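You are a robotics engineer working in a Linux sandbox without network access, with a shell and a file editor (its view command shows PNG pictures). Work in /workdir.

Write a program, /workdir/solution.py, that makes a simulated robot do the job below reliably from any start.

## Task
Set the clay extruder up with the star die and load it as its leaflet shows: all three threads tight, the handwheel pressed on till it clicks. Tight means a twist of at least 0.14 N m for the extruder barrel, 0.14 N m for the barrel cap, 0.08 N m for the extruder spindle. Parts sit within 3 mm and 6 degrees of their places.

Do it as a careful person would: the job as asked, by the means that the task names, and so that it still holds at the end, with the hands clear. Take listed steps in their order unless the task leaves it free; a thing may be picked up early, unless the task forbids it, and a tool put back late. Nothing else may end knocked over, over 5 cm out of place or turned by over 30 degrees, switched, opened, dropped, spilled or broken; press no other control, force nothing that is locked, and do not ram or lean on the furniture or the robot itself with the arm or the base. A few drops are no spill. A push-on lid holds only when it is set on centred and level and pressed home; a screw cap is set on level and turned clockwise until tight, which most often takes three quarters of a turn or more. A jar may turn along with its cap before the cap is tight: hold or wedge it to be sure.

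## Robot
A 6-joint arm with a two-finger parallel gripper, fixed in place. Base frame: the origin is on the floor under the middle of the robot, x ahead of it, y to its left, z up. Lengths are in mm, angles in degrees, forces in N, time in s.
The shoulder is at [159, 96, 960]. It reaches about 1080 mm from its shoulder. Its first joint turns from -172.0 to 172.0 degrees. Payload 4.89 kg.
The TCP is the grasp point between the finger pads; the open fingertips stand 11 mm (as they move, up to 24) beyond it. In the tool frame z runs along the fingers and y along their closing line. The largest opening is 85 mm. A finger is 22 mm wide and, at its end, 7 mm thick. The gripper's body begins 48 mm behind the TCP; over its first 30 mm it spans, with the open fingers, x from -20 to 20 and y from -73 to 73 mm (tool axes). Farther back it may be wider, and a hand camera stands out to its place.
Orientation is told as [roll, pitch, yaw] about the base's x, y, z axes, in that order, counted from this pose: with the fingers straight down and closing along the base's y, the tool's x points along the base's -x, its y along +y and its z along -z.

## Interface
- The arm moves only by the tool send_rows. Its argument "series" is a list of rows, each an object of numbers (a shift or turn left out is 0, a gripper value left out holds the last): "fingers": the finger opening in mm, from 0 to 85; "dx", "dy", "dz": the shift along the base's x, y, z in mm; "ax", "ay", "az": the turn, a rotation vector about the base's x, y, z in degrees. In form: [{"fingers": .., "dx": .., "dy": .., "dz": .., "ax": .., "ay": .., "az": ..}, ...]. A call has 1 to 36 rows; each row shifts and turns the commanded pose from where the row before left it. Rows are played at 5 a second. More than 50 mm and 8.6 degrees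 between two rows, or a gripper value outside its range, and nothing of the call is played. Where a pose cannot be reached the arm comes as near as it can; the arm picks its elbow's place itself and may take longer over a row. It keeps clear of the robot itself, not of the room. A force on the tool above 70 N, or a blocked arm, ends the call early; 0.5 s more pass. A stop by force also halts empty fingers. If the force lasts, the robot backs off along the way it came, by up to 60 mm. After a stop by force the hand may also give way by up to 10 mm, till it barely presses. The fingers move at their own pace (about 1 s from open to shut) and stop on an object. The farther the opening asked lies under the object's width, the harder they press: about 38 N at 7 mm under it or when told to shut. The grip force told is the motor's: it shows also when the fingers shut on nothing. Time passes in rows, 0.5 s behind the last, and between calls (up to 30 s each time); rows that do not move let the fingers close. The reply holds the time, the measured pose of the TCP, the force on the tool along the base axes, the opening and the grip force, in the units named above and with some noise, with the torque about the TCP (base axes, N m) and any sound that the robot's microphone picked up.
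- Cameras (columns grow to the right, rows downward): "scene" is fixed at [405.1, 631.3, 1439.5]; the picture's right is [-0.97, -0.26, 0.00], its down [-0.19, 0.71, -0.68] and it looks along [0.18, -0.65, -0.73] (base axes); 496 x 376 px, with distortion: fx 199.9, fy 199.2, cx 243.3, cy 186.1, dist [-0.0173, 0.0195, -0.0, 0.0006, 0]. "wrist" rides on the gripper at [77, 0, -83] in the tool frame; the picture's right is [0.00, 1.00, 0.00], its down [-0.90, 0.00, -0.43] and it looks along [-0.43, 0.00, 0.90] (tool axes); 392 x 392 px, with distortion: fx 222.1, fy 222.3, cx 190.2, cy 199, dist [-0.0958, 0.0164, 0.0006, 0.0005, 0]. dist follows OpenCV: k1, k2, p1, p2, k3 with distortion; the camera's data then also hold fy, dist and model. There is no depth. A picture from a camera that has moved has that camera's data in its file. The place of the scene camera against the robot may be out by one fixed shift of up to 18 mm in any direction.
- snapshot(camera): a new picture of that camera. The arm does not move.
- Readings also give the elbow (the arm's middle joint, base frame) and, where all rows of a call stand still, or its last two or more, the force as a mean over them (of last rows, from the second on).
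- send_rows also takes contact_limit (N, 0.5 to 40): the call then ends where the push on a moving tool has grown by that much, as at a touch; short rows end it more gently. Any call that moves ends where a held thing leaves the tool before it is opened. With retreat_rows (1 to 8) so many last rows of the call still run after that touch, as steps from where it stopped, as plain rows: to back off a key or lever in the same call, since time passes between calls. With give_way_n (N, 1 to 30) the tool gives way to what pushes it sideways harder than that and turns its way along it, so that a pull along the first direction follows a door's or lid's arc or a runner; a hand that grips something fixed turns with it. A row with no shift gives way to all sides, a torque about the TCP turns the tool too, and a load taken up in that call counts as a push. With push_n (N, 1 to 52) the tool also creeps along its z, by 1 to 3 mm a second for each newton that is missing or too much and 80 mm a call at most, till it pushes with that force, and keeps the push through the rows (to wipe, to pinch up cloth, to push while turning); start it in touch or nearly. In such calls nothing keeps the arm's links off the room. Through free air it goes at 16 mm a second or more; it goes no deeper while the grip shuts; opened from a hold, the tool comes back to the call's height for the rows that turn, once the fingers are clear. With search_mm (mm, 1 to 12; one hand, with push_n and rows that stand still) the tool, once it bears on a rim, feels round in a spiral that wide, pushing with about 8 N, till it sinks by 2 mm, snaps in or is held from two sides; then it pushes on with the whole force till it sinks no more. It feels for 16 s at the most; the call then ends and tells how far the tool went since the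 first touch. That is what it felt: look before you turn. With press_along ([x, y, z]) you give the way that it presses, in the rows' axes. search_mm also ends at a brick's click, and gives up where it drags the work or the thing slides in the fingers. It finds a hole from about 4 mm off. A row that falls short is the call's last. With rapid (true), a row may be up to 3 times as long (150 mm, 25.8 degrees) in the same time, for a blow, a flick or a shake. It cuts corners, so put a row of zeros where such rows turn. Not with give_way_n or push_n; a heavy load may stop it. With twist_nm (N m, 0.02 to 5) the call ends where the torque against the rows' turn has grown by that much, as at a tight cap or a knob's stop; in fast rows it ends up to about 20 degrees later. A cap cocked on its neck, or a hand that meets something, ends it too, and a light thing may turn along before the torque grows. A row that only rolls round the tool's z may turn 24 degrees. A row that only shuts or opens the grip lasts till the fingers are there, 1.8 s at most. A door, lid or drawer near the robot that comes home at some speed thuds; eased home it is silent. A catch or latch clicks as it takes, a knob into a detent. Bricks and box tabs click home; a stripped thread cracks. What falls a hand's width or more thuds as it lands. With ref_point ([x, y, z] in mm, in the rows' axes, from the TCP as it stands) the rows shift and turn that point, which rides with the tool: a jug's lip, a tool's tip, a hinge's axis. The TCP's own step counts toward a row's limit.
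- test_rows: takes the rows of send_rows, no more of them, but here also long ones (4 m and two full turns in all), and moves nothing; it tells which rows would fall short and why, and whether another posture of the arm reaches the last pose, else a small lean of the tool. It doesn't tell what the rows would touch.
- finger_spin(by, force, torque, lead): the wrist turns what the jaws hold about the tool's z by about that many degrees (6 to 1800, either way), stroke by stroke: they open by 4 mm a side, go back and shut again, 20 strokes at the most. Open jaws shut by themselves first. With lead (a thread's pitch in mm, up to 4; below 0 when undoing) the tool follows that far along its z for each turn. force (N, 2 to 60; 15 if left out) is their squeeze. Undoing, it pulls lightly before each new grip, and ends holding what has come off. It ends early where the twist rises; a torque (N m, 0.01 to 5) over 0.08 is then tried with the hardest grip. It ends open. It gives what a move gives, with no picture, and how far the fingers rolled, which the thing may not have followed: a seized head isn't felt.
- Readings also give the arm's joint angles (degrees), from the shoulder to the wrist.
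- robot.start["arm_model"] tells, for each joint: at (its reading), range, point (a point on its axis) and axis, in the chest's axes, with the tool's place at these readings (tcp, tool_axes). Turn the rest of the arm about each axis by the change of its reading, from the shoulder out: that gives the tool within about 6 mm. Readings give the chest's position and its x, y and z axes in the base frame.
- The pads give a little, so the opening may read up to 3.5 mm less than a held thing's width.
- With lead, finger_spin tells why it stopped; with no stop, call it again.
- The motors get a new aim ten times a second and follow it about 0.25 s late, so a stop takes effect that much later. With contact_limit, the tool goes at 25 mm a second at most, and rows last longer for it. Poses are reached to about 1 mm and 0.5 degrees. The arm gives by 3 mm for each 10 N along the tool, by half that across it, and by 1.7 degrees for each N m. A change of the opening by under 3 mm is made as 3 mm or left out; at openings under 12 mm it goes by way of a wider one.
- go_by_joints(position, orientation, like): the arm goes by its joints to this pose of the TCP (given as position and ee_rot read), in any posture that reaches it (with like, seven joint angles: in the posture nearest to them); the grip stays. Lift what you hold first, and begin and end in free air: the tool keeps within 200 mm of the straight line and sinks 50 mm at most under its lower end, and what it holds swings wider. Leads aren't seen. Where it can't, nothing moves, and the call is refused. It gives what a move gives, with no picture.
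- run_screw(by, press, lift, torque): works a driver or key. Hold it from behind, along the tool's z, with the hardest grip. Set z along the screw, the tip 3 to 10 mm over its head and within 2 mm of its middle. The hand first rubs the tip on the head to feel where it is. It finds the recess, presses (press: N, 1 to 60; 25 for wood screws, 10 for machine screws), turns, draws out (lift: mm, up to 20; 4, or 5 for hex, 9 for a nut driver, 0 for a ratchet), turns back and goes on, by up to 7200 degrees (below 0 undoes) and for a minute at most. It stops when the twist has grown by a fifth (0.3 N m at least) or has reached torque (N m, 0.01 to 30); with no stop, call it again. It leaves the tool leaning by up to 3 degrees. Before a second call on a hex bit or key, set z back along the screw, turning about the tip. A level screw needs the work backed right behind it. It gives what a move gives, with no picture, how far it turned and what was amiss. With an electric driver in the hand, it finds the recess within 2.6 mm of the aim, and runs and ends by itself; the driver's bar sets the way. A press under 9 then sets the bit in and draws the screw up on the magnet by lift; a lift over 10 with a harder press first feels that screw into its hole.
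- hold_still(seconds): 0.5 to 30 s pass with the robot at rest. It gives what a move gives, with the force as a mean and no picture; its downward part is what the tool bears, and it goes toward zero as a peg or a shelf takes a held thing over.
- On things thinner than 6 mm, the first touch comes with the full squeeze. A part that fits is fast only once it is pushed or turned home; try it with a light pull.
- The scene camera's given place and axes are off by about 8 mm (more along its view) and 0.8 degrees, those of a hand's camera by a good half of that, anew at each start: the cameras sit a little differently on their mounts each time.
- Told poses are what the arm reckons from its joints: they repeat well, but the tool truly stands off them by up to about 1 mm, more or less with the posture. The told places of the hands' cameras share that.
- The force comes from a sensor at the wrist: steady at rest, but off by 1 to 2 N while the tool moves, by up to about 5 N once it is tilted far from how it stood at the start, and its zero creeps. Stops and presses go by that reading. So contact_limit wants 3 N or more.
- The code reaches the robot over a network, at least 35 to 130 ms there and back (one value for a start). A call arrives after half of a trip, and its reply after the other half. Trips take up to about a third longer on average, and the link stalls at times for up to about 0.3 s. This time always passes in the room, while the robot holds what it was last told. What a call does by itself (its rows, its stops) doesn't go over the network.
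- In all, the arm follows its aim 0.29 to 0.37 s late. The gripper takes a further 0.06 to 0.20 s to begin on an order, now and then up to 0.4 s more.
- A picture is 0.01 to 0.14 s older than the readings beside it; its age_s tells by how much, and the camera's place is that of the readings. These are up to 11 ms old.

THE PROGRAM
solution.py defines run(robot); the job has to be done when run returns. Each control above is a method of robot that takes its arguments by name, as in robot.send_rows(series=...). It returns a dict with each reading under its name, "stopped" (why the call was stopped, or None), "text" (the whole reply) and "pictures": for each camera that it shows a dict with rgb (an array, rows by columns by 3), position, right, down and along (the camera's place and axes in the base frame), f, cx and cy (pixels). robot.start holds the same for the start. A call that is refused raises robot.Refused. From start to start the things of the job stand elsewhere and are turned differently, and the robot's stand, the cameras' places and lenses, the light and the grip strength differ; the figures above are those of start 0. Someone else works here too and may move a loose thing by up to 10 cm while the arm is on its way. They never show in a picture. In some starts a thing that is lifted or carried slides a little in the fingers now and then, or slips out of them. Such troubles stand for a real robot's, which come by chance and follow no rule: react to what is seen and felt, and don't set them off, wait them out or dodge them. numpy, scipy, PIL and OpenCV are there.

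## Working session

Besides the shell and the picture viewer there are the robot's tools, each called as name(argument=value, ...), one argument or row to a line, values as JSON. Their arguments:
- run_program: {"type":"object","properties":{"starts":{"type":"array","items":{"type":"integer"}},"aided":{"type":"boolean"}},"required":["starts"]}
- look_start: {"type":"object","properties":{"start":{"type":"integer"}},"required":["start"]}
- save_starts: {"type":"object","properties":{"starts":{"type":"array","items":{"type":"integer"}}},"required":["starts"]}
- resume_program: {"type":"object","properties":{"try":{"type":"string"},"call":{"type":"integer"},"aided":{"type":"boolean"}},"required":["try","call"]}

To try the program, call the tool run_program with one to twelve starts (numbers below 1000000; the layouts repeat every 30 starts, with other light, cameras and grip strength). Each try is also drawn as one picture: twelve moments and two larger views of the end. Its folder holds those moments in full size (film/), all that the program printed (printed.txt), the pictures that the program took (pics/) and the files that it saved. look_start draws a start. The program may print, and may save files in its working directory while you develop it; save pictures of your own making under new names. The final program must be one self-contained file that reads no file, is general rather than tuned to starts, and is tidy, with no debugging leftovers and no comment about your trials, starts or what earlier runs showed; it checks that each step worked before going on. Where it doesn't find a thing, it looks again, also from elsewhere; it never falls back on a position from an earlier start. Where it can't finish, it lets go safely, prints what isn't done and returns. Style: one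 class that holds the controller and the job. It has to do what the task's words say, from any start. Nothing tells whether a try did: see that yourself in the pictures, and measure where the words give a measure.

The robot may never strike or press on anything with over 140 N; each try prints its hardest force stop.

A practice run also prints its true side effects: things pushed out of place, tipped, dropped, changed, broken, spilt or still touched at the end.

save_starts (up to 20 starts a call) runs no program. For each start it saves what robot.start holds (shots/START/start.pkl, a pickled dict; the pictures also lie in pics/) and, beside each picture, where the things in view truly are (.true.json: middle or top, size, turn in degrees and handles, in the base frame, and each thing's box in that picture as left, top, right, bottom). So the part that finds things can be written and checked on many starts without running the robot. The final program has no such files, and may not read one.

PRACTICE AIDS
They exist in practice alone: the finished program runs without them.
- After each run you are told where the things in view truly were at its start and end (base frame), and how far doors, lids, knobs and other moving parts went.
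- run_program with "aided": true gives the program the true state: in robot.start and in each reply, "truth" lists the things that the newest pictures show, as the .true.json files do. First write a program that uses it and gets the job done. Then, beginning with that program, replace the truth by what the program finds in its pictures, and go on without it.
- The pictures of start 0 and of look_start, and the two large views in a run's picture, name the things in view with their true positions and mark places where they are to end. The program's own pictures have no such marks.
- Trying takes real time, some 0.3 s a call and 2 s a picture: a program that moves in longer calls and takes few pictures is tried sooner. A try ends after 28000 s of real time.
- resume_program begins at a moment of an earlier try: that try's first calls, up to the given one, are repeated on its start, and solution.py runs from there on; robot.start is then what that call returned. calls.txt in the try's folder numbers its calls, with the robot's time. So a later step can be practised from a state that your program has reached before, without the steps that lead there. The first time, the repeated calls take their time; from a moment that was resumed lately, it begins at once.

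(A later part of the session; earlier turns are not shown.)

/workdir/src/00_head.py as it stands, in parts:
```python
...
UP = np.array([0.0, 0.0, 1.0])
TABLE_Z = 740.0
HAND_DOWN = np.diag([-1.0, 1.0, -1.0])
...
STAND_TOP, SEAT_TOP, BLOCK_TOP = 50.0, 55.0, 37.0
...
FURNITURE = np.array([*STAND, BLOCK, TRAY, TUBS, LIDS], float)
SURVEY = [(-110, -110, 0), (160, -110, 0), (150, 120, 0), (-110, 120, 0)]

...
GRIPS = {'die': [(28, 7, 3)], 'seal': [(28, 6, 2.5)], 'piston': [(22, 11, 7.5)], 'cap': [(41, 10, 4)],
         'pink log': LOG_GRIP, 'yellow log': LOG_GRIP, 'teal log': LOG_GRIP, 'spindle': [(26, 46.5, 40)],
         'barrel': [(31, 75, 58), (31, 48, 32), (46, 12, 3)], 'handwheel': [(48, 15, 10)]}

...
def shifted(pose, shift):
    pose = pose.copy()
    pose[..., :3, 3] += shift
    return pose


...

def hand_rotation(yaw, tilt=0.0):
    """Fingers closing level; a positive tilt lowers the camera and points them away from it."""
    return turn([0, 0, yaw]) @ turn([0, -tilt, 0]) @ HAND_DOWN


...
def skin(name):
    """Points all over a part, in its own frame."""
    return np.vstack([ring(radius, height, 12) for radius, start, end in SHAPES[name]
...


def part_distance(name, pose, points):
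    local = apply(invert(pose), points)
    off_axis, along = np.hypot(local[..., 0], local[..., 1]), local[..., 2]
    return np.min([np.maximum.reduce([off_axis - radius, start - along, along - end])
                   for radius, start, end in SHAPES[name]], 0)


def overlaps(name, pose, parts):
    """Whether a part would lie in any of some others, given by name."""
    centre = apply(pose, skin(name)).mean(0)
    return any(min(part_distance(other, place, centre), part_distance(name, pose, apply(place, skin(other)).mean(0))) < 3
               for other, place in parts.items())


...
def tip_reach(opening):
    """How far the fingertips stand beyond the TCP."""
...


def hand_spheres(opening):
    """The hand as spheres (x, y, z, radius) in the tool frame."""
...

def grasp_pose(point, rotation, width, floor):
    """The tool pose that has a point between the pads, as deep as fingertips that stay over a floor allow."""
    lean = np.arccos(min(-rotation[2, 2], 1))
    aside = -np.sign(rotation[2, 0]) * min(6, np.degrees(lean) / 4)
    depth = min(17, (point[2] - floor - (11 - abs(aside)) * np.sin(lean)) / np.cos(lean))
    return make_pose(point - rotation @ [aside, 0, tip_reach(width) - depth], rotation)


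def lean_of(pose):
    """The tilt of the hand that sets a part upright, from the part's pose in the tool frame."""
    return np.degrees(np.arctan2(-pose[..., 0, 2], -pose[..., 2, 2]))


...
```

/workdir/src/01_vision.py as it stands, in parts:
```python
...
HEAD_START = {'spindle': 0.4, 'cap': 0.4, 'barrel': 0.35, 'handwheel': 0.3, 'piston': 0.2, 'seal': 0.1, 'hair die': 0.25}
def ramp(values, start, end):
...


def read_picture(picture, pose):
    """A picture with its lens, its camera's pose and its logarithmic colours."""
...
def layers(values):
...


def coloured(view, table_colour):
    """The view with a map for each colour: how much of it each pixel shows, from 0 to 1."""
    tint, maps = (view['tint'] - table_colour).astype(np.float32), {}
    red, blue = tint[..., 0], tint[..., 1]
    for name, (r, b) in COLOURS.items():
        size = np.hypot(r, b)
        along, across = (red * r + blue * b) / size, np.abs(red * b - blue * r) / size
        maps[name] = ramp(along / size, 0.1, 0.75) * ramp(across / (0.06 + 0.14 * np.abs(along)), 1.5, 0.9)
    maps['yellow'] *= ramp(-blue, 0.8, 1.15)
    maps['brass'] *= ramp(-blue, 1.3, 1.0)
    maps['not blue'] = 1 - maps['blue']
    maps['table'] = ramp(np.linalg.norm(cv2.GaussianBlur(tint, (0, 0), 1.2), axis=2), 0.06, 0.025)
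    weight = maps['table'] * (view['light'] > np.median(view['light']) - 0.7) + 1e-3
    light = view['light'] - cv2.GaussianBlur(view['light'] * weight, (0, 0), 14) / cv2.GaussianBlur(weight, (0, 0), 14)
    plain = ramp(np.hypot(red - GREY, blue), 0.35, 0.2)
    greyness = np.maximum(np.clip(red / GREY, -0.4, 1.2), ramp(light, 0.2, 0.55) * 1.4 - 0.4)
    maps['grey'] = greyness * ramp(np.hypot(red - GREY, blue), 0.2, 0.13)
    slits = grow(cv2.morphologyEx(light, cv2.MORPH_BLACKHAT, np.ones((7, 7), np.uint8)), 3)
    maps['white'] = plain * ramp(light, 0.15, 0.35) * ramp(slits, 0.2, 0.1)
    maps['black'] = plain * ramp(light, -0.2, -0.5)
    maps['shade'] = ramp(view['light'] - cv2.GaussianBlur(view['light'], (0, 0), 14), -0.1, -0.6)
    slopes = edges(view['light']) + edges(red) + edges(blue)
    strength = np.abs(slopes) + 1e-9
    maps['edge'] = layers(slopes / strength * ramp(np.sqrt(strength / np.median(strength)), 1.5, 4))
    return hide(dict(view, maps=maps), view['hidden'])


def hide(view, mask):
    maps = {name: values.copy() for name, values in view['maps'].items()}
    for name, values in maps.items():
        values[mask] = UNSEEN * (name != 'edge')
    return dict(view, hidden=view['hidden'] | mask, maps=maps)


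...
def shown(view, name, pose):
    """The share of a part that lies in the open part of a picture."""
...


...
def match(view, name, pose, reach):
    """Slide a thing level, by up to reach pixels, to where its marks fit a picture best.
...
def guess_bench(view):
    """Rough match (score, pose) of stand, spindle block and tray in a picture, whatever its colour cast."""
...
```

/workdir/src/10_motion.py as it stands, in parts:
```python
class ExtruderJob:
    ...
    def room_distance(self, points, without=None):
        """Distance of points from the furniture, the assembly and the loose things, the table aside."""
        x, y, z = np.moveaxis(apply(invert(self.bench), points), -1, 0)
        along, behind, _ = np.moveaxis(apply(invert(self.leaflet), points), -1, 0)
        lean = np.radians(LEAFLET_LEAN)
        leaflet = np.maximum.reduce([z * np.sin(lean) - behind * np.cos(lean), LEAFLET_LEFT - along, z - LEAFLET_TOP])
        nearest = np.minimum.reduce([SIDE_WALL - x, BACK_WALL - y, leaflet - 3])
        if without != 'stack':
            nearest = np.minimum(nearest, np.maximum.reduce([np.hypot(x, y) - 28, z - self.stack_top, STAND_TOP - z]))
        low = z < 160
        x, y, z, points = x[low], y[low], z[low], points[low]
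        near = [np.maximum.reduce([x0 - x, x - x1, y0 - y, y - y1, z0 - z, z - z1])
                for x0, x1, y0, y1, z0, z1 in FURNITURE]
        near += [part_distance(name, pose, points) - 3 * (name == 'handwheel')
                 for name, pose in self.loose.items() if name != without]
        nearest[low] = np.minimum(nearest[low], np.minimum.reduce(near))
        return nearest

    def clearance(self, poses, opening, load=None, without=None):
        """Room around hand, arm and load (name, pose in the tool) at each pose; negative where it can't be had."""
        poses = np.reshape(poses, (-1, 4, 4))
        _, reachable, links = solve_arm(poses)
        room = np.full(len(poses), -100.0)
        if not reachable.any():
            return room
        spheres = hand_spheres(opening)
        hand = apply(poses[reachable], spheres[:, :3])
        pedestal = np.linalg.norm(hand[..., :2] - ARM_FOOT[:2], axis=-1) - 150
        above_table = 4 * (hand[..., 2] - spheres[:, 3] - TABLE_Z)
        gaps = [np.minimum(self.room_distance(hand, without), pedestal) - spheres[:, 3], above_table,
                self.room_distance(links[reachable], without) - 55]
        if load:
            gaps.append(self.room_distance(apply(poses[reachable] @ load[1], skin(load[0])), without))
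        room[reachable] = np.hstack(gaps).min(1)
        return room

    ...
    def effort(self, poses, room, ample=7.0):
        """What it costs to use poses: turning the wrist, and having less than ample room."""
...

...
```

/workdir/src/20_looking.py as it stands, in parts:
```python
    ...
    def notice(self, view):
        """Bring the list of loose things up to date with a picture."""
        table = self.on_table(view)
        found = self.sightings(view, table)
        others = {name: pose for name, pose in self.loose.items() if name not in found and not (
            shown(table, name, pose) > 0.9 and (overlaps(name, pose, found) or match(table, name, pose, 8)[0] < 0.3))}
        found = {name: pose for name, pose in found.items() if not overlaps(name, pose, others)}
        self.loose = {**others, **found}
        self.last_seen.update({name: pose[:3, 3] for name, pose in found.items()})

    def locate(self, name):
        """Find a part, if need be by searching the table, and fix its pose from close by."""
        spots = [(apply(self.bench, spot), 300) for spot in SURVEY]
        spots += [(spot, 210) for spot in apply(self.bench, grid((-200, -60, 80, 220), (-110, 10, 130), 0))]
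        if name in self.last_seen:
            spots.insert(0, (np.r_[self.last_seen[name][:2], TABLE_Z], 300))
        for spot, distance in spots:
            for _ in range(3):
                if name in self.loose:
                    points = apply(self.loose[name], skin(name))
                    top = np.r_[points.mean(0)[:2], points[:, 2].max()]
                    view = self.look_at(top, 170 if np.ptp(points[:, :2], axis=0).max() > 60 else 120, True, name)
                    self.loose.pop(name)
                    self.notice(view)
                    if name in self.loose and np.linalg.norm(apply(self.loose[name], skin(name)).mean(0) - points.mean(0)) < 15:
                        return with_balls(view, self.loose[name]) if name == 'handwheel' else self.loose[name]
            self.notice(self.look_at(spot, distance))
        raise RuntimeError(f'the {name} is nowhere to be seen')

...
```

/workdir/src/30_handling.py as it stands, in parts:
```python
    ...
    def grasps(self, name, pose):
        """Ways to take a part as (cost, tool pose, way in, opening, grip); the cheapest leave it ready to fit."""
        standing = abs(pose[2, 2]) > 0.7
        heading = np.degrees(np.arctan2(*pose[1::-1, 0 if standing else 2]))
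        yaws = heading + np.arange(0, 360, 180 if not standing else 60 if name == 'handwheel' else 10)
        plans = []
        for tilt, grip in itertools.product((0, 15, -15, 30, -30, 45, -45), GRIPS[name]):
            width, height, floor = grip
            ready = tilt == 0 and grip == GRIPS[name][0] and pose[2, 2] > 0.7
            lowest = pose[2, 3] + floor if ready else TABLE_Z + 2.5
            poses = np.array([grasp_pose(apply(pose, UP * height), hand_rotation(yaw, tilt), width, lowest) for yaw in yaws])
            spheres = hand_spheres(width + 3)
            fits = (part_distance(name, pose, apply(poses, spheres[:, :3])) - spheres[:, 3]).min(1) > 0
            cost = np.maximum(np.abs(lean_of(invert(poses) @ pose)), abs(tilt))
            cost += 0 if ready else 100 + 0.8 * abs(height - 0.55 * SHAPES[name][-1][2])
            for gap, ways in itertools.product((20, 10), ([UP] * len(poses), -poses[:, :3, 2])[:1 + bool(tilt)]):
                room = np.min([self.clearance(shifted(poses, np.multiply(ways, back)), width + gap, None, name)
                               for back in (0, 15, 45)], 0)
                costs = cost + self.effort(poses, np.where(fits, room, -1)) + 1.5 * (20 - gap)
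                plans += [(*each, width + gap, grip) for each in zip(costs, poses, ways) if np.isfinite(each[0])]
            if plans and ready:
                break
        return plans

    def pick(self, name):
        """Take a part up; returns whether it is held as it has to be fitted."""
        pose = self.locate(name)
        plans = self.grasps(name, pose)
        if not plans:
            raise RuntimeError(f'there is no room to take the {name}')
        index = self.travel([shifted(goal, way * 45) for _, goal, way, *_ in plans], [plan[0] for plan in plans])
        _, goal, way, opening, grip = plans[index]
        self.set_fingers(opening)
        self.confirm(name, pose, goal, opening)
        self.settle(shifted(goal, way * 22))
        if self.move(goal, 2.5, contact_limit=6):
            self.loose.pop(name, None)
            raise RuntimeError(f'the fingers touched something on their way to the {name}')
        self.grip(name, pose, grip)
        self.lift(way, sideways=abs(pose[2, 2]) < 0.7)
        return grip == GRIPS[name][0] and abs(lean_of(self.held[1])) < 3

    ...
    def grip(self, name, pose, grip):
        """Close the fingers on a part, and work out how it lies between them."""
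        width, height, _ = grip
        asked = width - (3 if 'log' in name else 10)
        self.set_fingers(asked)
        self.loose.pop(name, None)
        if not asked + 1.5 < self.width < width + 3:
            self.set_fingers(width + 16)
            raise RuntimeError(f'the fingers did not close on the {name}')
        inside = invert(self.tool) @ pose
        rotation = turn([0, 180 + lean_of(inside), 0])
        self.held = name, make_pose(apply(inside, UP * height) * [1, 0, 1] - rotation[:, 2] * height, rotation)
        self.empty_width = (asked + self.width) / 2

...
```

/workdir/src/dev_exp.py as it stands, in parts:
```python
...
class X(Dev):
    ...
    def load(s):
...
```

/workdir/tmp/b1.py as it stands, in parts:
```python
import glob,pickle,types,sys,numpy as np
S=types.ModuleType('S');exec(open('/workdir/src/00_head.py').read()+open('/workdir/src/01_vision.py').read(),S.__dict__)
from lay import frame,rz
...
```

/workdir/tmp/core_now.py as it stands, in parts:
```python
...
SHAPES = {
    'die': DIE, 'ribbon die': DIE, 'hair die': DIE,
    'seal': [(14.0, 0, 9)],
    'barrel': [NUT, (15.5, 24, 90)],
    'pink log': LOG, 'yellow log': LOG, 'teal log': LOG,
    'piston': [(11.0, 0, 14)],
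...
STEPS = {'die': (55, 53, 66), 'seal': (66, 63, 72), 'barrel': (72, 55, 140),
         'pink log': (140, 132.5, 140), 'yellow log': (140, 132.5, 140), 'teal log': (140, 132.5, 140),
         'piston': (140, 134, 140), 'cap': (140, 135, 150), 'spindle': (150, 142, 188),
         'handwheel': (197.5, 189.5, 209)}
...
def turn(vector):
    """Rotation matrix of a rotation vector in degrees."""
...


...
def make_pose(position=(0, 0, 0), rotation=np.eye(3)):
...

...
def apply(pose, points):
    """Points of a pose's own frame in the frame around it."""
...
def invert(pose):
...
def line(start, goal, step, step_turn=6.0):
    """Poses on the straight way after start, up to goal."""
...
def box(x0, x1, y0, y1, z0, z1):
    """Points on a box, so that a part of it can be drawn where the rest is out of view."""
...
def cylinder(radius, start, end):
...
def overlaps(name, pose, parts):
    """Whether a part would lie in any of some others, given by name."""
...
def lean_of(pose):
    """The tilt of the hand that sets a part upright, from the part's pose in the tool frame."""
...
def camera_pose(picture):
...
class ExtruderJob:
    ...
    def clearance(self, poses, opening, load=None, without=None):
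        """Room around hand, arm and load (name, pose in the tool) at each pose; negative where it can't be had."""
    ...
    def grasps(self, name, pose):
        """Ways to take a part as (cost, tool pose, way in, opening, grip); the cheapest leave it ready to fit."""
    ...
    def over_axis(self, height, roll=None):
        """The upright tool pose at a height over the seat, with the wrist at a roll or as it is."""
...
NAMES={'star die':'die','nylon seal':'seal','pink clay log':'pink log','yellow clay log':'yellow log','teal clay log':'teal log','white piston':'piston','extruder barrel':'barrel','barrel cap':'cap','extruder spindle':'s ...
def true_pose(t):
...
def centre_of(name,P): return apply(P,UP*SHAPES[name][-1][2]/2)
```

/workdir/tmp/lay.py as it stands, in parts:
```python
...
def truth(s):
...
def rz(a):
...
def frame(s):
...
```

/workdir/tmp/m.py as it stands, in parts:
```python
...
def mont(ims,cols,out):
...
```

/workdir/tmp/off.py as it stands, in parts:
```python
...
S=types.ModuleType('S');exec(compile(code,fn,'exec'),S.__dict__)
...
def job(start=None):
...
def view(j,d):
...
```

View /workdir/tmp/a.png

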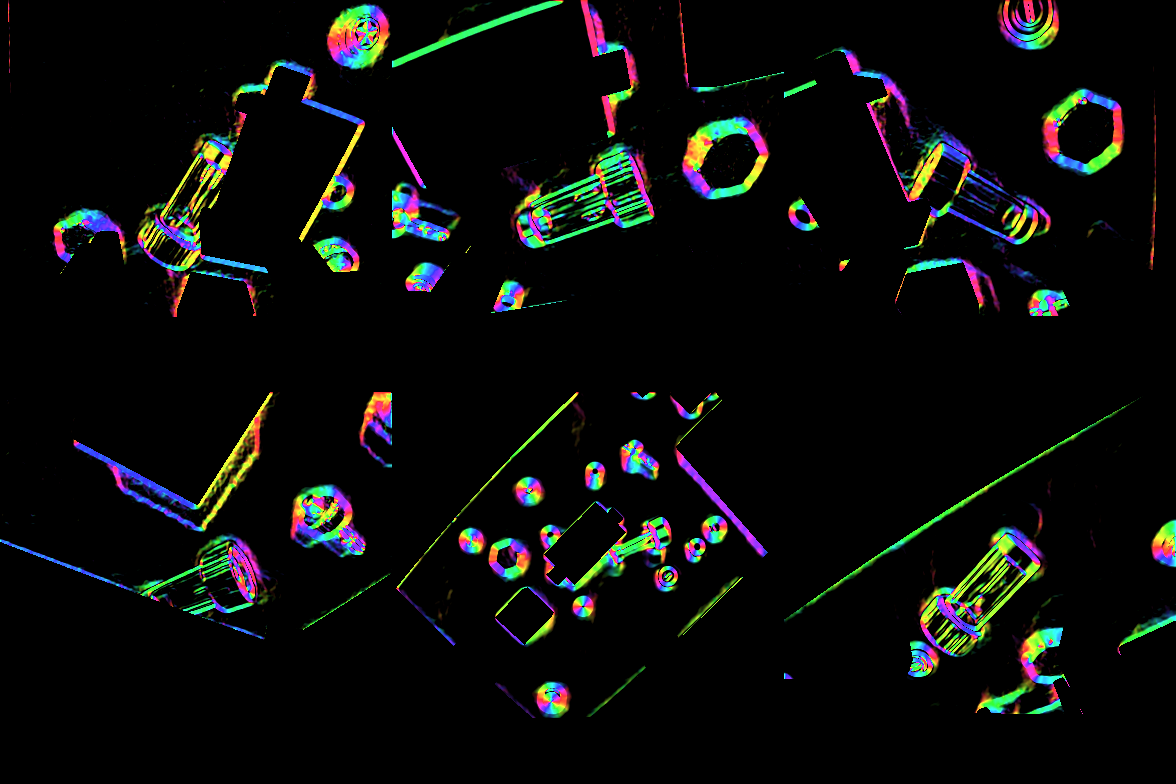

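```bash
cd /workdir && python - <<'E'
p='src/01_vision.py';s=open(p).read()
s=s.replace("maps = {name: values.copy() for name, values in view['maps'].items()}","maps = {name: values.astype(np.float32) for name, values in view['maps'].items()}")
s=s.replace("layers(slopes / strength * ramp(","layers(1.7 * slopes / strength * ramp(")
open(p,'w').write(s)
p='src/20_looking.py';s=open(p).read()
a=s.index("        others = {name: pose for name, pose in self.loose.items() if name not in found and not (");b=s.index("    def locate(")
s=s[:a]+'''        unseen = {name: pose for name, pose in self.loose.items() if name not in found and not (
            shown(table, name, pose) > 0.9 and match(table, name, pose, 8)[0] < 0.3)}
        found = {name: pose for name, pose in found.items() if not overlaps(name, pose, {
            other: place for other, place in unseen.items() if HEAD_START.get(other, 0) > HEAD_START.get(name, 0)})}
        self.loose = {name: pose for name, pose in unseen.items() if not overlaps(name, pose, found)} | found
        self.last_seen.update({name: pose[:3, 3] for name, pose in found.items()})

'''+s[b:]
open(p,'w').write(s)
E
cd tmp; cat > g1.py <<'E'
from off import *
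import lay,time
def world(s):
    j=job(pickle.load(open(f'/workdir/shots/{s}/start.pkl','rb')))
    f=lay.frame(s)
    if f is None:
        sc,b=S.guess_bench(S.read_picture(j.robot.start['pictures']['scene'],S.camera_pose(j.robot.start['pictures']['scene'])));j.bench=b
    else: j.bench=S.make_pose([*(f[0]-lay.rz(f[1])@[0,10]),740],S.turn([0,0,f[1]]))
    j.leaflet=j.bench@S.make_pose([0,200,0])
    j.loose={S.NAMES[k]:S.true_pose(t) for k,t in lay.truth(s).items() if k in S.NAMES}
    for k,p in (('hair die',(-185,135,0)),('ribbon die',(-65,135,0))): j.loose.setdefault(k,j.bench@S.make_pose(p))
    j.aim=j.over_axis(150,0)
    return j,f is not None
if __name__=='__main__':
  for s in range(int(sys.argv[1]),30,2):
    j,ok=world(s);out=[];t0=time.time()
    for name in S.STEPS:
        if name not in j.loose: out.append(name[:4]+':?');continue
        P=j.loose[name];pl=sorted(j.grasps(name,P),key=lambda p:p[0])
        if not pl: out.append(name[:4]+':NONE');j.loose.pop(name);continue
        c,goal,way,op,grip=pl[0];lean=S.lean_of(S.invert(goal)@P);tilt=np.degrees(np.arcsin(-goal[2,0]))
        room=j.clearance(goal,op,None,name)[0]
        if c>15 : out.append(f'{name[:4]}:c{c:.0f} t{tilt:.0f} l{lean:.0f} g{grip[1]:.0f} o{op-grip[0]:.0f} r{room:.0f}')
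        j.loose.pop(name);j.stack_top=max(j.stack_top,S.STEPS[name][2])
    print(s,'' if ok else '~',' | '.join(out),f'{time.time()-t0:.0f}s')
E
export OMP_NUM_THREADS=1; python g1.py 0 > o0.txt & python g1.py 1 > o1.txt; wait; cat o0.txt o1.txt | sort -n
```

```text
0 ~ barr:c162 t-45 l51 g48 o20 r10 | pink:c20 t-0 l-0 g13 o20 r5 | teal:c149 t30 l30 g13 o20 r9 | pist:c121 t15 l15 g11 o20 r8 | spin:c160 t-45 l45 g46 o20 r16 1s
1  die:c123 t15 l15 g7 o20 r8 | barr:NONE | pink:? | spin:c172 t-45 l45 g46 o20 r9 0s
2 ~ barr:c220 t-30 l66 g12 o10 r6 | spin:c162 t-45 l45 g46 o20 r16 0s
3 ~ barr:c159 t-45 l51 g48 o20 r9 | yell:NONE | spin:c163 t45 l-45 g46 o20 r16 | hand:c125 t15 l15 g15 o20 r16 1s
4  seal:c165 t-45 l-45 g6 o20 r8 | barr:c169 t-45 l51 g48 o20 r10 | yell:c141 t30 l30 g13 o20 r8 | pist:c143 t30 l30 g11 o20 r6 | spin:c193 t-15 l75 g46 o20 r19 | hand:c132 t15 l15 g15 o20 r9 1s
5  barr:c152 t45 l-51 g48 o20 r24 | spin:c170 t-30 l60 g46 o20 r18 0s
6  barr:c169 t-30 l66 g48 o20 r15 | yell:c119 t15 l15 g13 o20 r17 | spin:c195 t-30 l60 g46 o20 r5 1s
7  barr:c193 t15 l-81 g48 o20 r10 | cap:c159 t30 l30 g10 o20 r6 | spin:c223 t15 l105 g46 o20 r19 1s
8  barr:c161 t-45 l51 g48 o20 r22 | pink:? | spin:c154 t45 l-45 g46 o20 r11 0s
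9  barr:c182 t-15 l81 g48 o20 r8 | spin:c163 t45 l-45 g46 o20 r11 0s
10  barr:c168 t30 l-66 g48 o20 r19 | yell:NONE | spin:c171 t-45 l45 g46 o20 r7 | hand:c121 t15 l15 g15 o20 r7 1s
11  barr:c221 t-15 l81 g12 o20 r13 | pink:c138 t30 l30 g13 o20 r9 | cap:c116 t15 l15 g10 o20 r15 | spin:c161 t45 l-45 g46 o20 r16 1s
12  barr:NONE | spin:NONE 0s
13  barr:c168 t-30 l66 g48 o20 r19 | spin:c156 t45 l-45 g46 o20 r16 0s
14  die:c138 t30 l30 g7 o20 r9 | barr:NONE | spin:NONE | hand:NONE 1s
15 ~ seal:c37 t-0 l-0 g6 o20 r3 | barr:c317 t45 l141 g12 o10 r4 | yell:c15 t-0 l-0 g13 o20 r6 | spin:c161 t-45 l45 g46 o20 r16 | hand:c121 t15 l15 g15 o20 r17 1s
16  barr:c221 t15 l-81 g12 o20 r9 | teal:c133 t15 l15 g13 o20 r7 | spin:c207 t-0 l90 g46 o20 r8 1s
17  barr:c215 t15 l111 g48 o20 r21 | spin:c208 t-0 l90 g46 o20 r10 0s
18  barr:c170 t-45 l51 g48 o20 r7 | yell:c35 t-0 l-0 g13 o20 r3 | spin:c161 t45 l-45 g46 o20 r16 0s
19  seal:? | barr:c156 t-45 l51 g48 o20 r24 | pink:? | yell:? | teal:? | pist:? | cap:c138 t30 l30 g10 o20 r8 | spin:c225 t15 l105 g46 o20 r7 0s
20  barr:c208 t45 l-51 g75 o10 r5 | teal:c57 t-0 l-0 g13 o10 r2 | spin:c164 t-45 l45 g46 o20 r16 0s
21 ~ barr:c162 t45 l-51 g48 o20 r6 | yell:c156 t45 l45 g13 o20 r7 | cap:c121 t15 l15 g10 o20 r11 | spin:c185 t-30 l60 g46 o20 r6 | hand:c136 t15 l15 g15 o20 r8 1s
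22  barr:NONE | cap:c116 t15 l15 g10 o20 r8 | spin:c190 t15 l-75 g46 o20 r9 1s
23 ~ seal:c165 t45 l45 g6 o20 r5 | barr:c259 t30 l126 g12 o20 r8 | yell:NONE | spin:c186 t-15 l75 g46 o20 r9 1s
24  seal:c116 t15 l15 g6 o20 r19 | barr:c284 t45 l141 g12 o20 r6 | pist:c118 t15 l15 g11 o20 r14 | cap:c134 t30 l30 g10 o20 r9 | spin:NONE 1s
25 ~ barr:c162 t45 l-51 g48 o20 r8 | teal:c50 t-0 l-0 g13 o20 r2 | spin:c173 t-30 l60 g46 o20 r18 0s
26  barr:c187 t-15 l81 g48 o20 r10 | spin:c156 t45 l-45 g46 o20 r16 | hand:NONE 1s
27  barr:c270 t-0 l96 g75 o20 r2 | yell:c21 t-0 l-0 g13 o20 r10 | spin:c160 t45 l-45 g46 o20 r16 | hand:c62 t-0 l-0 g15 o10 r2 0s
28  seal:c116 t15 l15 g6 o20 r19 | barr:c153 t-45 l51 g48 o20 r24 | cap:c46 t-0 l-0 g10 o10 r5 | spin:NONE | hand:c122 t15 l15 g15 o20 r23 1s
29  barr:c154 t45 l-51 g48 o20 r24 | teal:c37 t-0 l-0 g13 o20 r3 | spin:c158 t45 l-45 g46 o20 r11 | hand:c28 t-0 l-0 g15 o20 r5 0s
```

```bash
cd /workdir/tmp; cat > g2.py <<'E'
from g1 import *
ims=[]
for a in sys.argv[1:]:
    s,name=a.split(':');s=int(s);name=[k for k in S.SHAPES if k.startswith(name)][0];j,ok=world(s);P=j.loose[name]
    c=S.centre_of(name,P);B=S.invert(j.bench)
    print(s,ok,name,'bench',S.apply(B,c)[:2].round(),'axis',(B@P)[:2,2],'reach',np.linalg.norm((c-S.ARM_FOOT)[:2]).round(),'foot',S.apply(B,S.ARM_FOOT)[:2].round())
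    im=np.full((500,700,3),255,np.uint8)
    def pl(pts,col): cv2.polylines(im,[cv2.convexHull(np.round(np.c_[pts[:,0]+380,250-pts[:,1]]).astype(np.int32))],True,col,1)
    for f in S.FURNITURE: pl(S.box(*f),(128,0,0))
    for k,Q in j.loose.items():
        for cy in S.SHAPES[k]: pl(S.apply(B@Q,S.cylinder(*cy)),(0,0,255) if k==name else (0,0,0))
    pl(S.box(-380,296,-200,200,0,0),(0,160,0));f=S.apply(B,S.ARM_FOOT);cv2.line(im,(380,250),(int(380+f[0]),int(250-f[1])),(200,200,0));cv2.putText(im,a,(5,15),0,.6,0,2)
    ims.append(im)
mont(ims,3,'a.png')
E
python g2.py 1:barrel 3:yellow 10:yellow 12:barrel 12:spindle 14:barrel 14:spindle 14:hand 22:barrel 24:spindle 26:hand 28:spindle
```

```text
1 True barrel bench [248.  78.] axis [ 0.91 -0.4 ] reach 1012.0 foot [-508. -595.]
3 False yellow log bench [268.  35.] axis [0. 0.] reach 922.0 foot [-468. -520.]
10 True yellow log bench [-100.  201.] axis [0. 0.] reach 788.0 foot [-358. -544.]
12 True barrel bench [46. 50.] axis [ 0.97 -0.21] reach 661.0 foot [-340. -487.]
12 True spindle bench [ 60. -68.] axis [-0.86  0.52] reach 579.0 foot [-340. -487.]
14 True barrel bench [-142.  192.] axis [ 0.8  -0.58] reach 742.0 foot [-440. -487.]
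14 True spindle bench [37. 65.] axis [-0.98 -0.17] reach 730.0 foot [-440. -487.]
14 True handwheel bench [145. 191.] axis [0. 0.] reach 895.0 foot [-440. -487.]
22 True barrel bench [42. 53.] axis [ 0.93 -0.34] reach 770.0 foot [-590. -387.]
24 True spindle bench [99. -4.] axis [0.24 0.97] reach 811.0 foot [-457. -595.]
26 True handwheel bench [ 66. 176.] axis [0. 0.] reach 891.0 foot [-458. -544.]
28 True spindle bench [ 89. -23.] axis [ 0.99 -0.14] reach 614.0 foot [-357. -444.]
```

View /workdir/tmp/a.png

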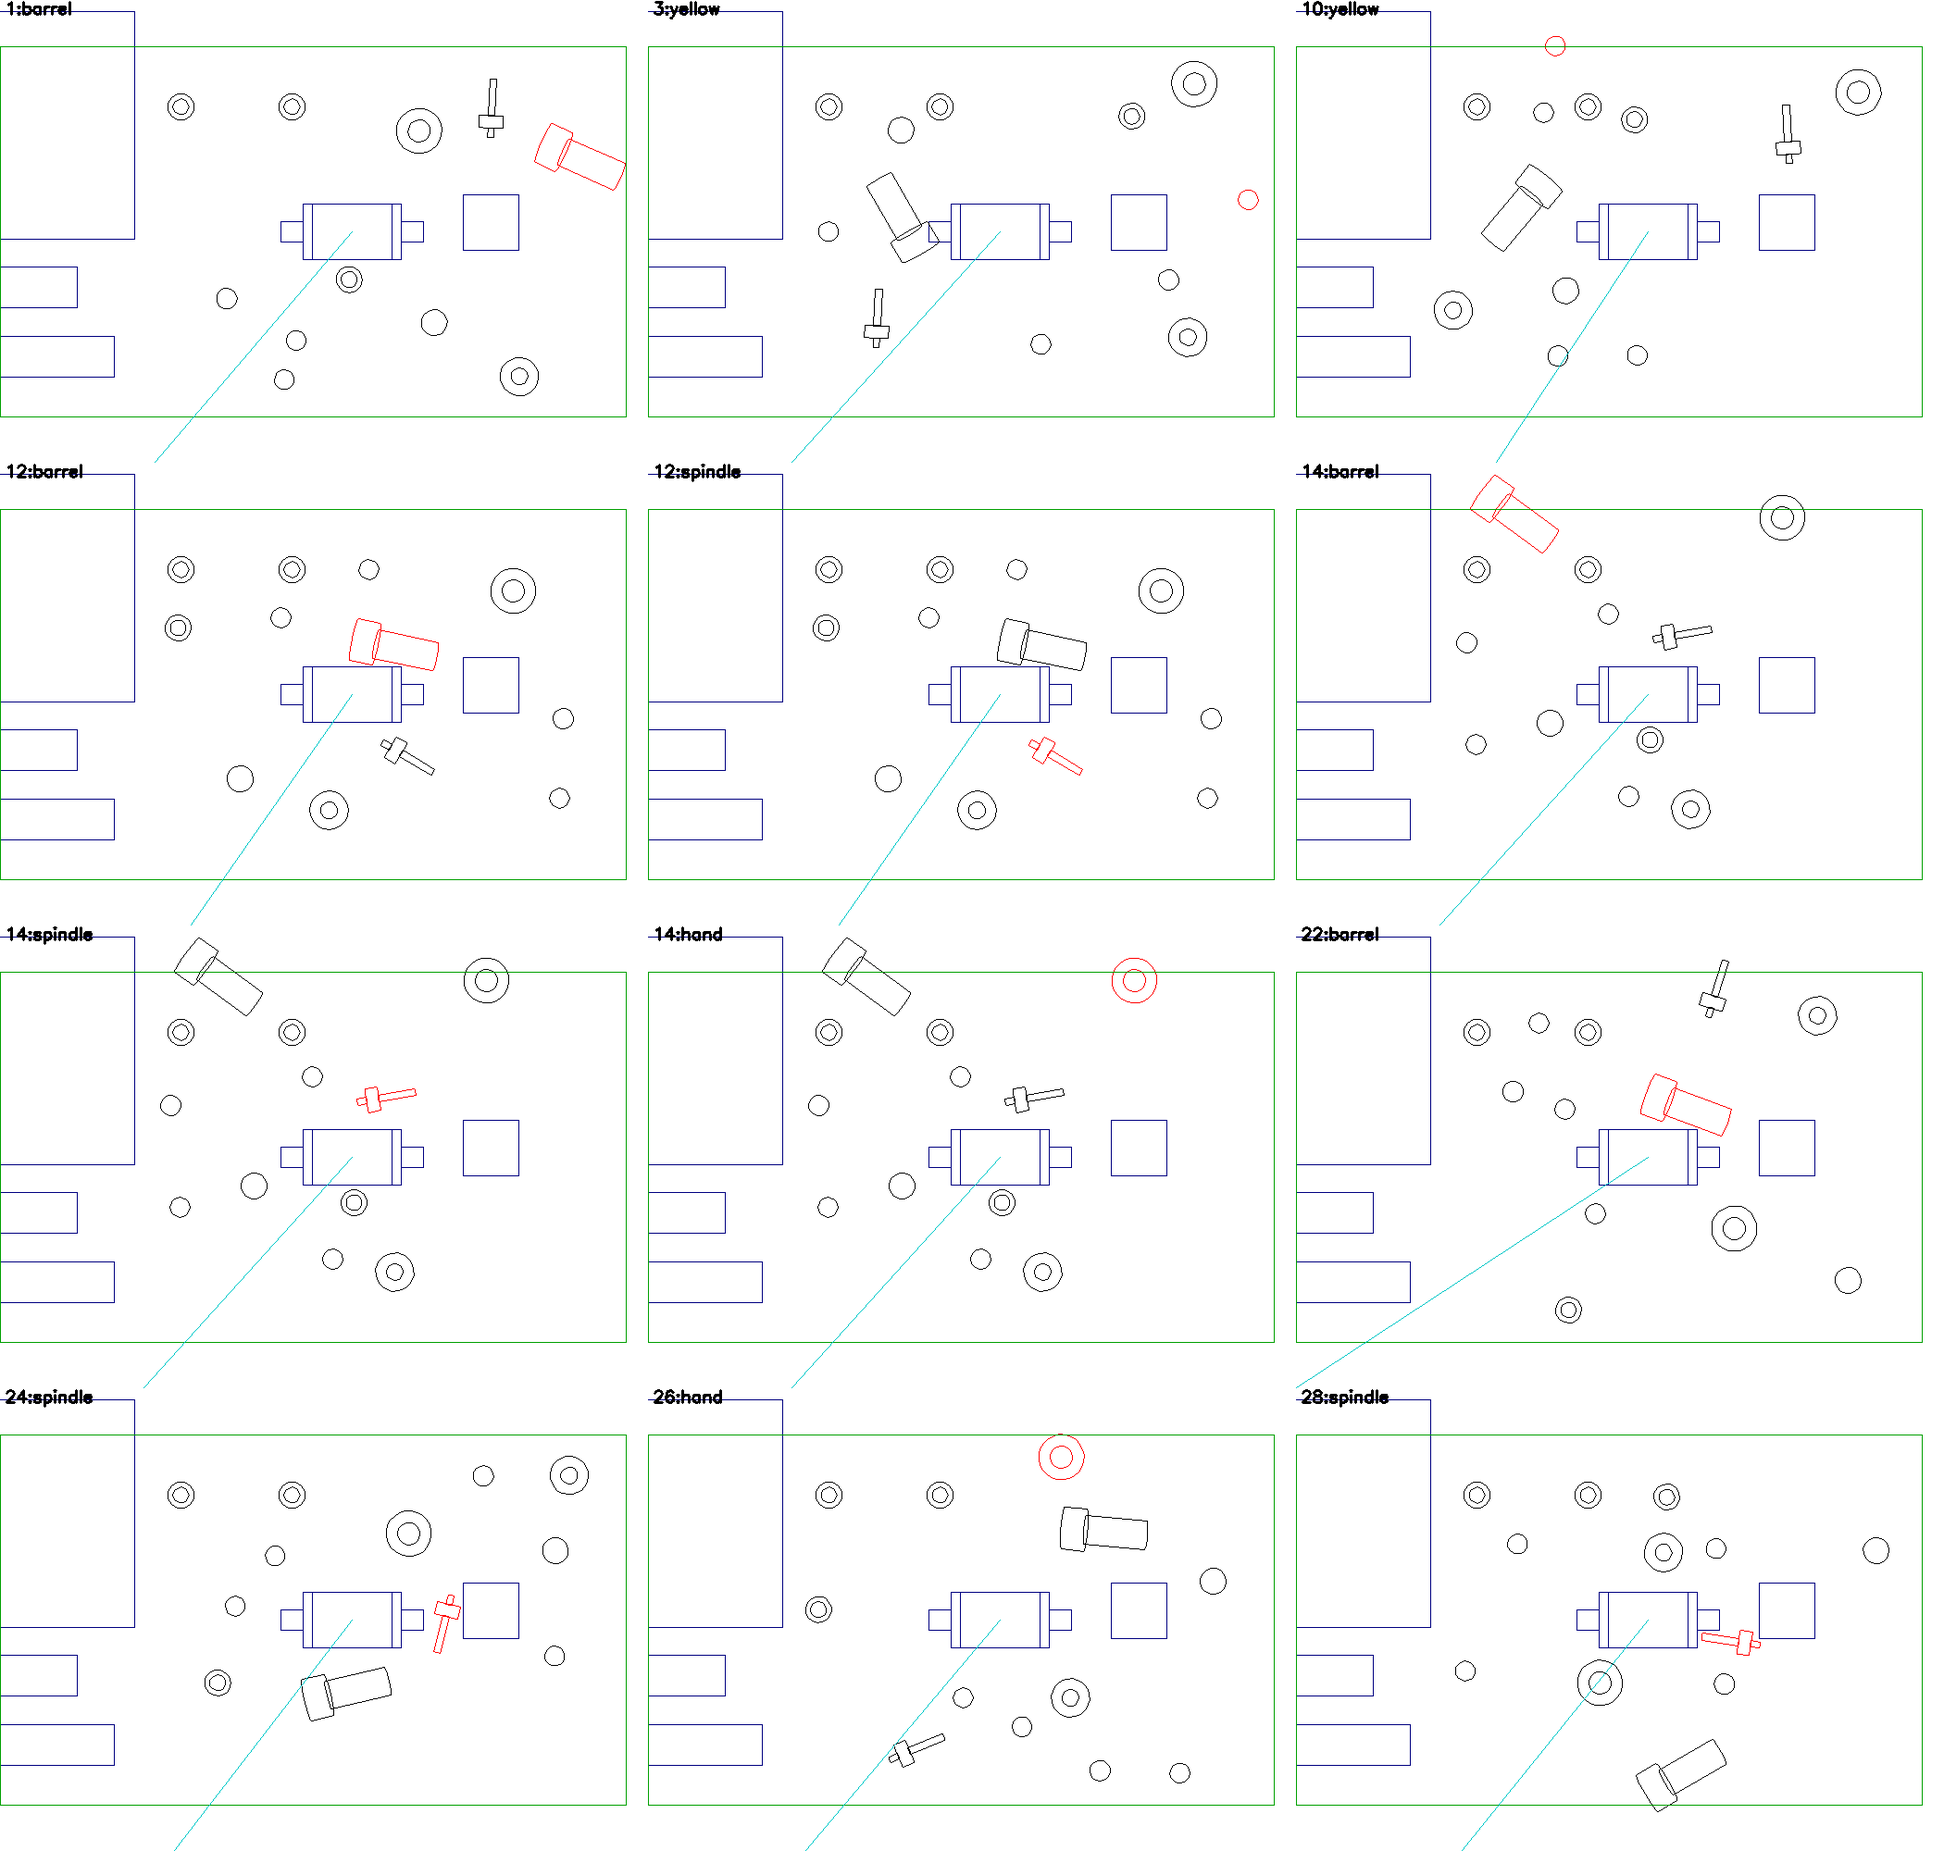

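```bash
cd /workdir && python - <<'E'
def sub(p,a,b,n=1):
    s=open(p).read();assert s.count(a)>=1,(p,a);open(p,'w').write(s.replace(a,b))
H,V,Mo,L,Ha,J=['src/'+x for x in '00_head.py 01_vision.py 10_motion.py 20_looking.py 30_handling.py 40_job.py'.split()]
sub(H,'''def part_distance(name, pose, points):
    local = apply(invert(pose), points)
    off_axis, along = np.hypot(local[..., 0], local[..., 1]), local[..., 2]
    return np.min([np.maximum.reduce([off_axis - radius, start - along, along - end])
                   for radius, start, end in SHAPES[name]], 0)
''','''def shape_distance(shape, pose, points):
    local = apply(invert(pose), points)
    off_axis, along = np.hypot(local[..., 0], local[..., 1]), local[..., 2]
    return np.min([beyond(off_axis - radius, np.maximum(start - along, along - end)) for radius, start, end in shape], 0)
''')
sub(H,'''def shape_distance(''','''def beyond(*excesses):
    """Distance from a solid, negative inside, from how far points lie outside it in each direction."""
    return np.sqrt(sum(np.maximum(each, 0) ** 2 for each in excesses)) + np.minimum(np.maximum.reduce(excesses), 0)


def shape_distance(''')
sub(H,'''    return any(min(part_distance(other, place, centre), part_distance(name, pose, apply(place, skin(other)).mean(0))) < 3
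               for other, place in parts.items())''','''    return any(shape_distance(SHAPES[other], place, centre) < 3
               or shape_distance(SHAPES[name], pose, apply(place, skin(other)).mean(0)) < 3
               for other, place in parts.items())''')
sub(H,'''def hand_rotation(yaw, tilt=0.0):
    """Fingers closing level; a positive tilt lowers the camera and points them away from it."""
    return turn([0, 0, yaw]) @ turn([0, -tilt, 0]) @ HAND_DOWN''','''def hand_rotation(yaw, tilt=0.0, bank=0.0):
    """A positive tilt lowers the camera and points the fingers away from it; a bank raises one finger."""
    return turn([0, 0, yaw]) @ turn([bank, 0, 0]) @ turn([0, -tilt, 0]) @ HAND_DOWN''')
a=open(H).read();i=a.index('def grasp_pose(');k=a.index('def lean_of(')
open(H,'w').write(a[:i]+'''def grasp_pose(point, rotation, width, floor, depth):
    """The tool pose that has a point between the pads at a depth, or as deep as fingertips over a floor get."""
    across, between, along = np.abs(rotation[2])
    aside = -np.sign(rotation[2, 0]) * min(6, 16 * across)
    depth = min(depth, (point[2] - floor - (11 - abs(aside)) * across - (width / 2 + 9) * between) / along)
    return make_pose(point - rotation @ [aside, 0, tip_reach(width) - depth], rotation)


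'''+a[k:])
sub(H,"""'spindle': [(26, 46.5, 40)],
         'barrel': [(31, 75, 58), (31, 48, 32), (46, 12, 3)], 'handwheel': [(48, 15, 10)]}""","""'handwheel': [(48, 15, 10)],
         'barrel': [(31, 75, 58), (31, 86, 70), (31, 60, 43), (31, 46, 29), (46, 12, 3), (46, 3, 3)],
         'spindle': [(26, 46.5, 40), (7.6, 20, 3), (7.6, 6, 3)]}""")
sub(H,"SURVEY = [","STACK = [(23, 50, 80), (15.5, 80, 130), (21, 130, 156), (13, 156, 196), (27.5, 196, 215)]\nSURVEY = [")
sub(Mo,"""            nearest = np.minimum(nearest, np.maximum.reduce([np.hypot(x, y) - 28, z - self.stack_top, STAND_TOP - z]))""",
"""            nearest = np.minimum(nearest, np.maximum(shape_distance(STACK, self.bench, points), z - self.stack_top))""")
sub(Mo,"""        near = [np.maximum.reduce([x0 - x, x - x1, y0 - y, y - y1, z0 - z, z - z1])
""","""        near = [beyond(np.maximum(x0 - x, x - x1), np.maximum(y0 - y, y - y1), np.maximum(z0 - z, z - z1))
""")
sub(Mo,"part_distance(name, pose, points)","shape_distance(SHAPES[name], pose, points)")
sub(Mo,"""                self.room_distance(links[reachable], without) - 55]""","""                np.minimum(self.room_distance(links[reachable], without), links[reachable, :, 2] - TABLE_Z) - 55]""")
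a=open(Ha).read();i=a.index("        plans = []\n");k=a.index('    def pick(')
open(Ha,'w').write(a[:i]+'''        variants = [(0, 17), (0, 6)] + [(bank, 10) for bank in (15, -15, 30, -30) if not standing]
        plans = []
        for tilt, grip in itertools.product((0, 15, -15, 30, -30, 45, -45, 55, -55), GRIPS[name]):
            width, height, floor = grip
            point, ready = apply(pose, UP * height), tilt == 0 and grip == GRIPS[name][0] and pose[2, 2] > 0.7
            lowest = pose[2, 3] + floor if ready else TABLE_Z + 2.5
            poses = np.array([grasp_pose(point, hand_rotation(yaw, tilt, bank), width, lowest, depth)
                              for yaw in yaws for bank, depth in variants[:1 if ready else None]])
            inside, spheres = invert(poses) @ pose, hand_spheres(width + 3)
            depth = tip_reach(width) - apply(inside, [UP * height])[:, 0, 2]
            fits = (shape_distance(SHAPES[name], pose, apply(poses, spheres[:, :3])) - spheres[:, 3]).min(1) > 0
            cost = np.maximum(np.abs(lean_of(inside)), abs(tilt)) + 50 * np.abs(poses[:, 2, 1])
            cost += 0 if ready else 100 + 0.6 * abs(height - 0.65 * SHAPES[name][-1][2]) + 3 * np.maximum(10 - depth, 0)
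            for gap, ways in itertools.product((20, 10), ([UP] * len(poses), -poses[:, :3, 2])[:2 - ready]):
                room = np.min([self.clearance(shifted(poses, np.multiply(ways, back)), width + gap, None, name)
                               for back in (0, 15, 45)], 0)
                costs = cost + self.effort(poses, np.where(fits & (depth > 2.5), room, -1)) + 1.5 * (20 - gap)
                plans += [(*each, width + gap, grip) for each in zip(costs, poses, ways) if np.isfinite(each[0])]
            if plans and ready:
                break
        return plans

'''+a[k:])
sub(Ha,"asked = width - (3 if 'log' in name else 10)","asked = max(width - (3 if 'log' in name else 10), 0)")
E
cd tmp; sed -i 's/tilt=np.degrees(np.arcsin(-goal\[2,0\]))/tilt=np.degrees(np.arcsin(-goal[2,0]));bank=np.degrees(np.arcsin(goal[2,1]))/; s/t{tilt:.0f} l/t{tilt:.0f} b{bank:.0f} l/; s/if c>15 :/if c>165 or (name not in ("barrel","spindle") and c>40):/; s/j.leaflet=j.bench@S.make_pose(\[0,200,0\])/j.leaflet=j.bench@S.make_pose([0,max(200,max(S.apply(S.invert(j.bench),t["centre"])[1] for k,t in lay.truth(s).items() if k in S.NAMES)+40),0])/' g1.py
export OMP_NUM_THREADS=1; python g1.py 0 > o0.txt & python g1.py 1 > o1.txt; wait; cat o0.txt o1.txt | sort -n
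```

```text
0 ~ teal:c134 t-30 b0 l-30 g13 o20 r8 | pist:c126 t15 b0 l15 g11 o20 r17 3s
1  die:NONE | barr:c263 t-0 b30 l95 g46 o10 r7 | pink:? | spin:c166 t-45 b0 l45 g46 o20 r9 3s
2 ~ barr:c187 t-29 b15 l66 g46 o20 r11 2s
3 ~ yell:c194 t30 b0 l30 g13 o20 r2 | hand:c123 t15 b0 l15 g15 o20 r16 3s
4  barr:c169 t-45 b0 l51 g60 o20 r12 | yell:c141 t30 b0 l30 g13 o20 r9 | pist:c150 t30 b0 l30 g11 o20 r6 | spin:c182 t-30 b0 l60 g20 o20 r11 | hand:c130 t15 b0 l15 g15 o20 r11 4s
5  spin:c166 t-30 b0 l60 g46 o20 r18 2s
6  barr:c169 t-30 b0 l66 g60 o20 r19 | yell:c120 t15 b0 l15 g13 o20 r16 | spin:c167 t-45 b0 l45 g20 o20 r8 3s
7  barr:c179 t43 b-15 l-51 g60 o20 r9 | cap:c162 t30 b0 l30 g10 o20 r7 | spin:c211 t-0 b0 l90 g20 o20 r12 3s
8  pink:? 2s
9  barr:c189 t-15 b0 l81 g46 o20 r10 2s
10  spin:c165 t-45 b0 l45 g46 o20 r9 | hand:c118 t15 b0 l15 g15 o20 r12 2s
11  barr:c203 t-30 b0 l66 g12 o20 r7 | pink:c131 t15 b0 l15 g13 o20 r6 | cap:c129 t15 b0 l15 g10 o20 r14 3s
12  barr:c216 t-30 b0 l66 g86 o20 r5 | spin:c218 t-0 b0 l90 g20 o20 r12 3s
13  barr:c168 t-30 b0 l66 g60 o20 r19 2s
14  die:NONE | spin:c232 t-15 b0 l-105 g6 o20 r9 3s
15 ~ barr:c223 t-0 b-15 l96 g46 o20 r7 | hand:c119 t15 b0 l15 g15 o20 r17 3s
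16  barr:c219 t15 b0 l-81 g12 o20 r10 | spin:c197 t-15 b0 l75 g20 o20 r12 2s
17  barr:c214 t15 b0 l111 g60 o20 r11 | spin:c202 t-0 b0 l90 g46 o20 r16 2s
18  barr:c167 t-45 b0 l51 g60 o20 r6 2s
19  seal:? | pink:? | yell:? | teal:? | pist:? | cap:c137 t15 b0 l15 g10 o20 r9 | spin:c213 t-0 b0 l90 g20 o20 r12 3s
20  barr:c172 t43 b15 l-51 g60 o20 r9 2s
21 ~ yell:c155 t45 b0 l45 g13 o20 r7 | cap:c130 t15 b0 l15 g10 o20 r8 | hand:c134 t15 b0 l15 g15 o20 r14 3s
22  barr:c261 t-30 b0 l66 g86 o10 r1 | cap:c129 t15 b0 l15 g10 o20 r25 | spin:c187 t15 b0 l-75 g46 o20 r19 3s
23 ~ seal:NONE | barr:c239 t-0 b-15 l96 g12 o20 r12 | spin:c183 t-15 b0 l75 g46 o20 r13 3s
24  seal:NONE | barr:c200 t-29 b15 l66 g60 o10 r9 | pist:c126 t15 b0 l15 g11 o20 r14 | cap:c148 t30 b0 l30 g10 o20 r9 | spin:c270 t-15 b0 l75 g6 o10 r2 3s
25 ~ barr:c176 t30 b0 l-66 g60 o20 r18 | spin:c170 t-30 b0 l60 g46 o20 r18 2s
26  barr:c187 t-15 b0 l81 g60 o20 r10 2s
27  barr:c179 t-43 b-15 l51 g46 o20 r12 | hand:c44 t-0 b0 l-0 g15 o20 r2 2s
28  seal:NONE | spin:c234 t-29 b15 l60 g20 o20 r3 | hand:c120 t15 b0 l15 g15 o20 r24 3s
29   2s
```

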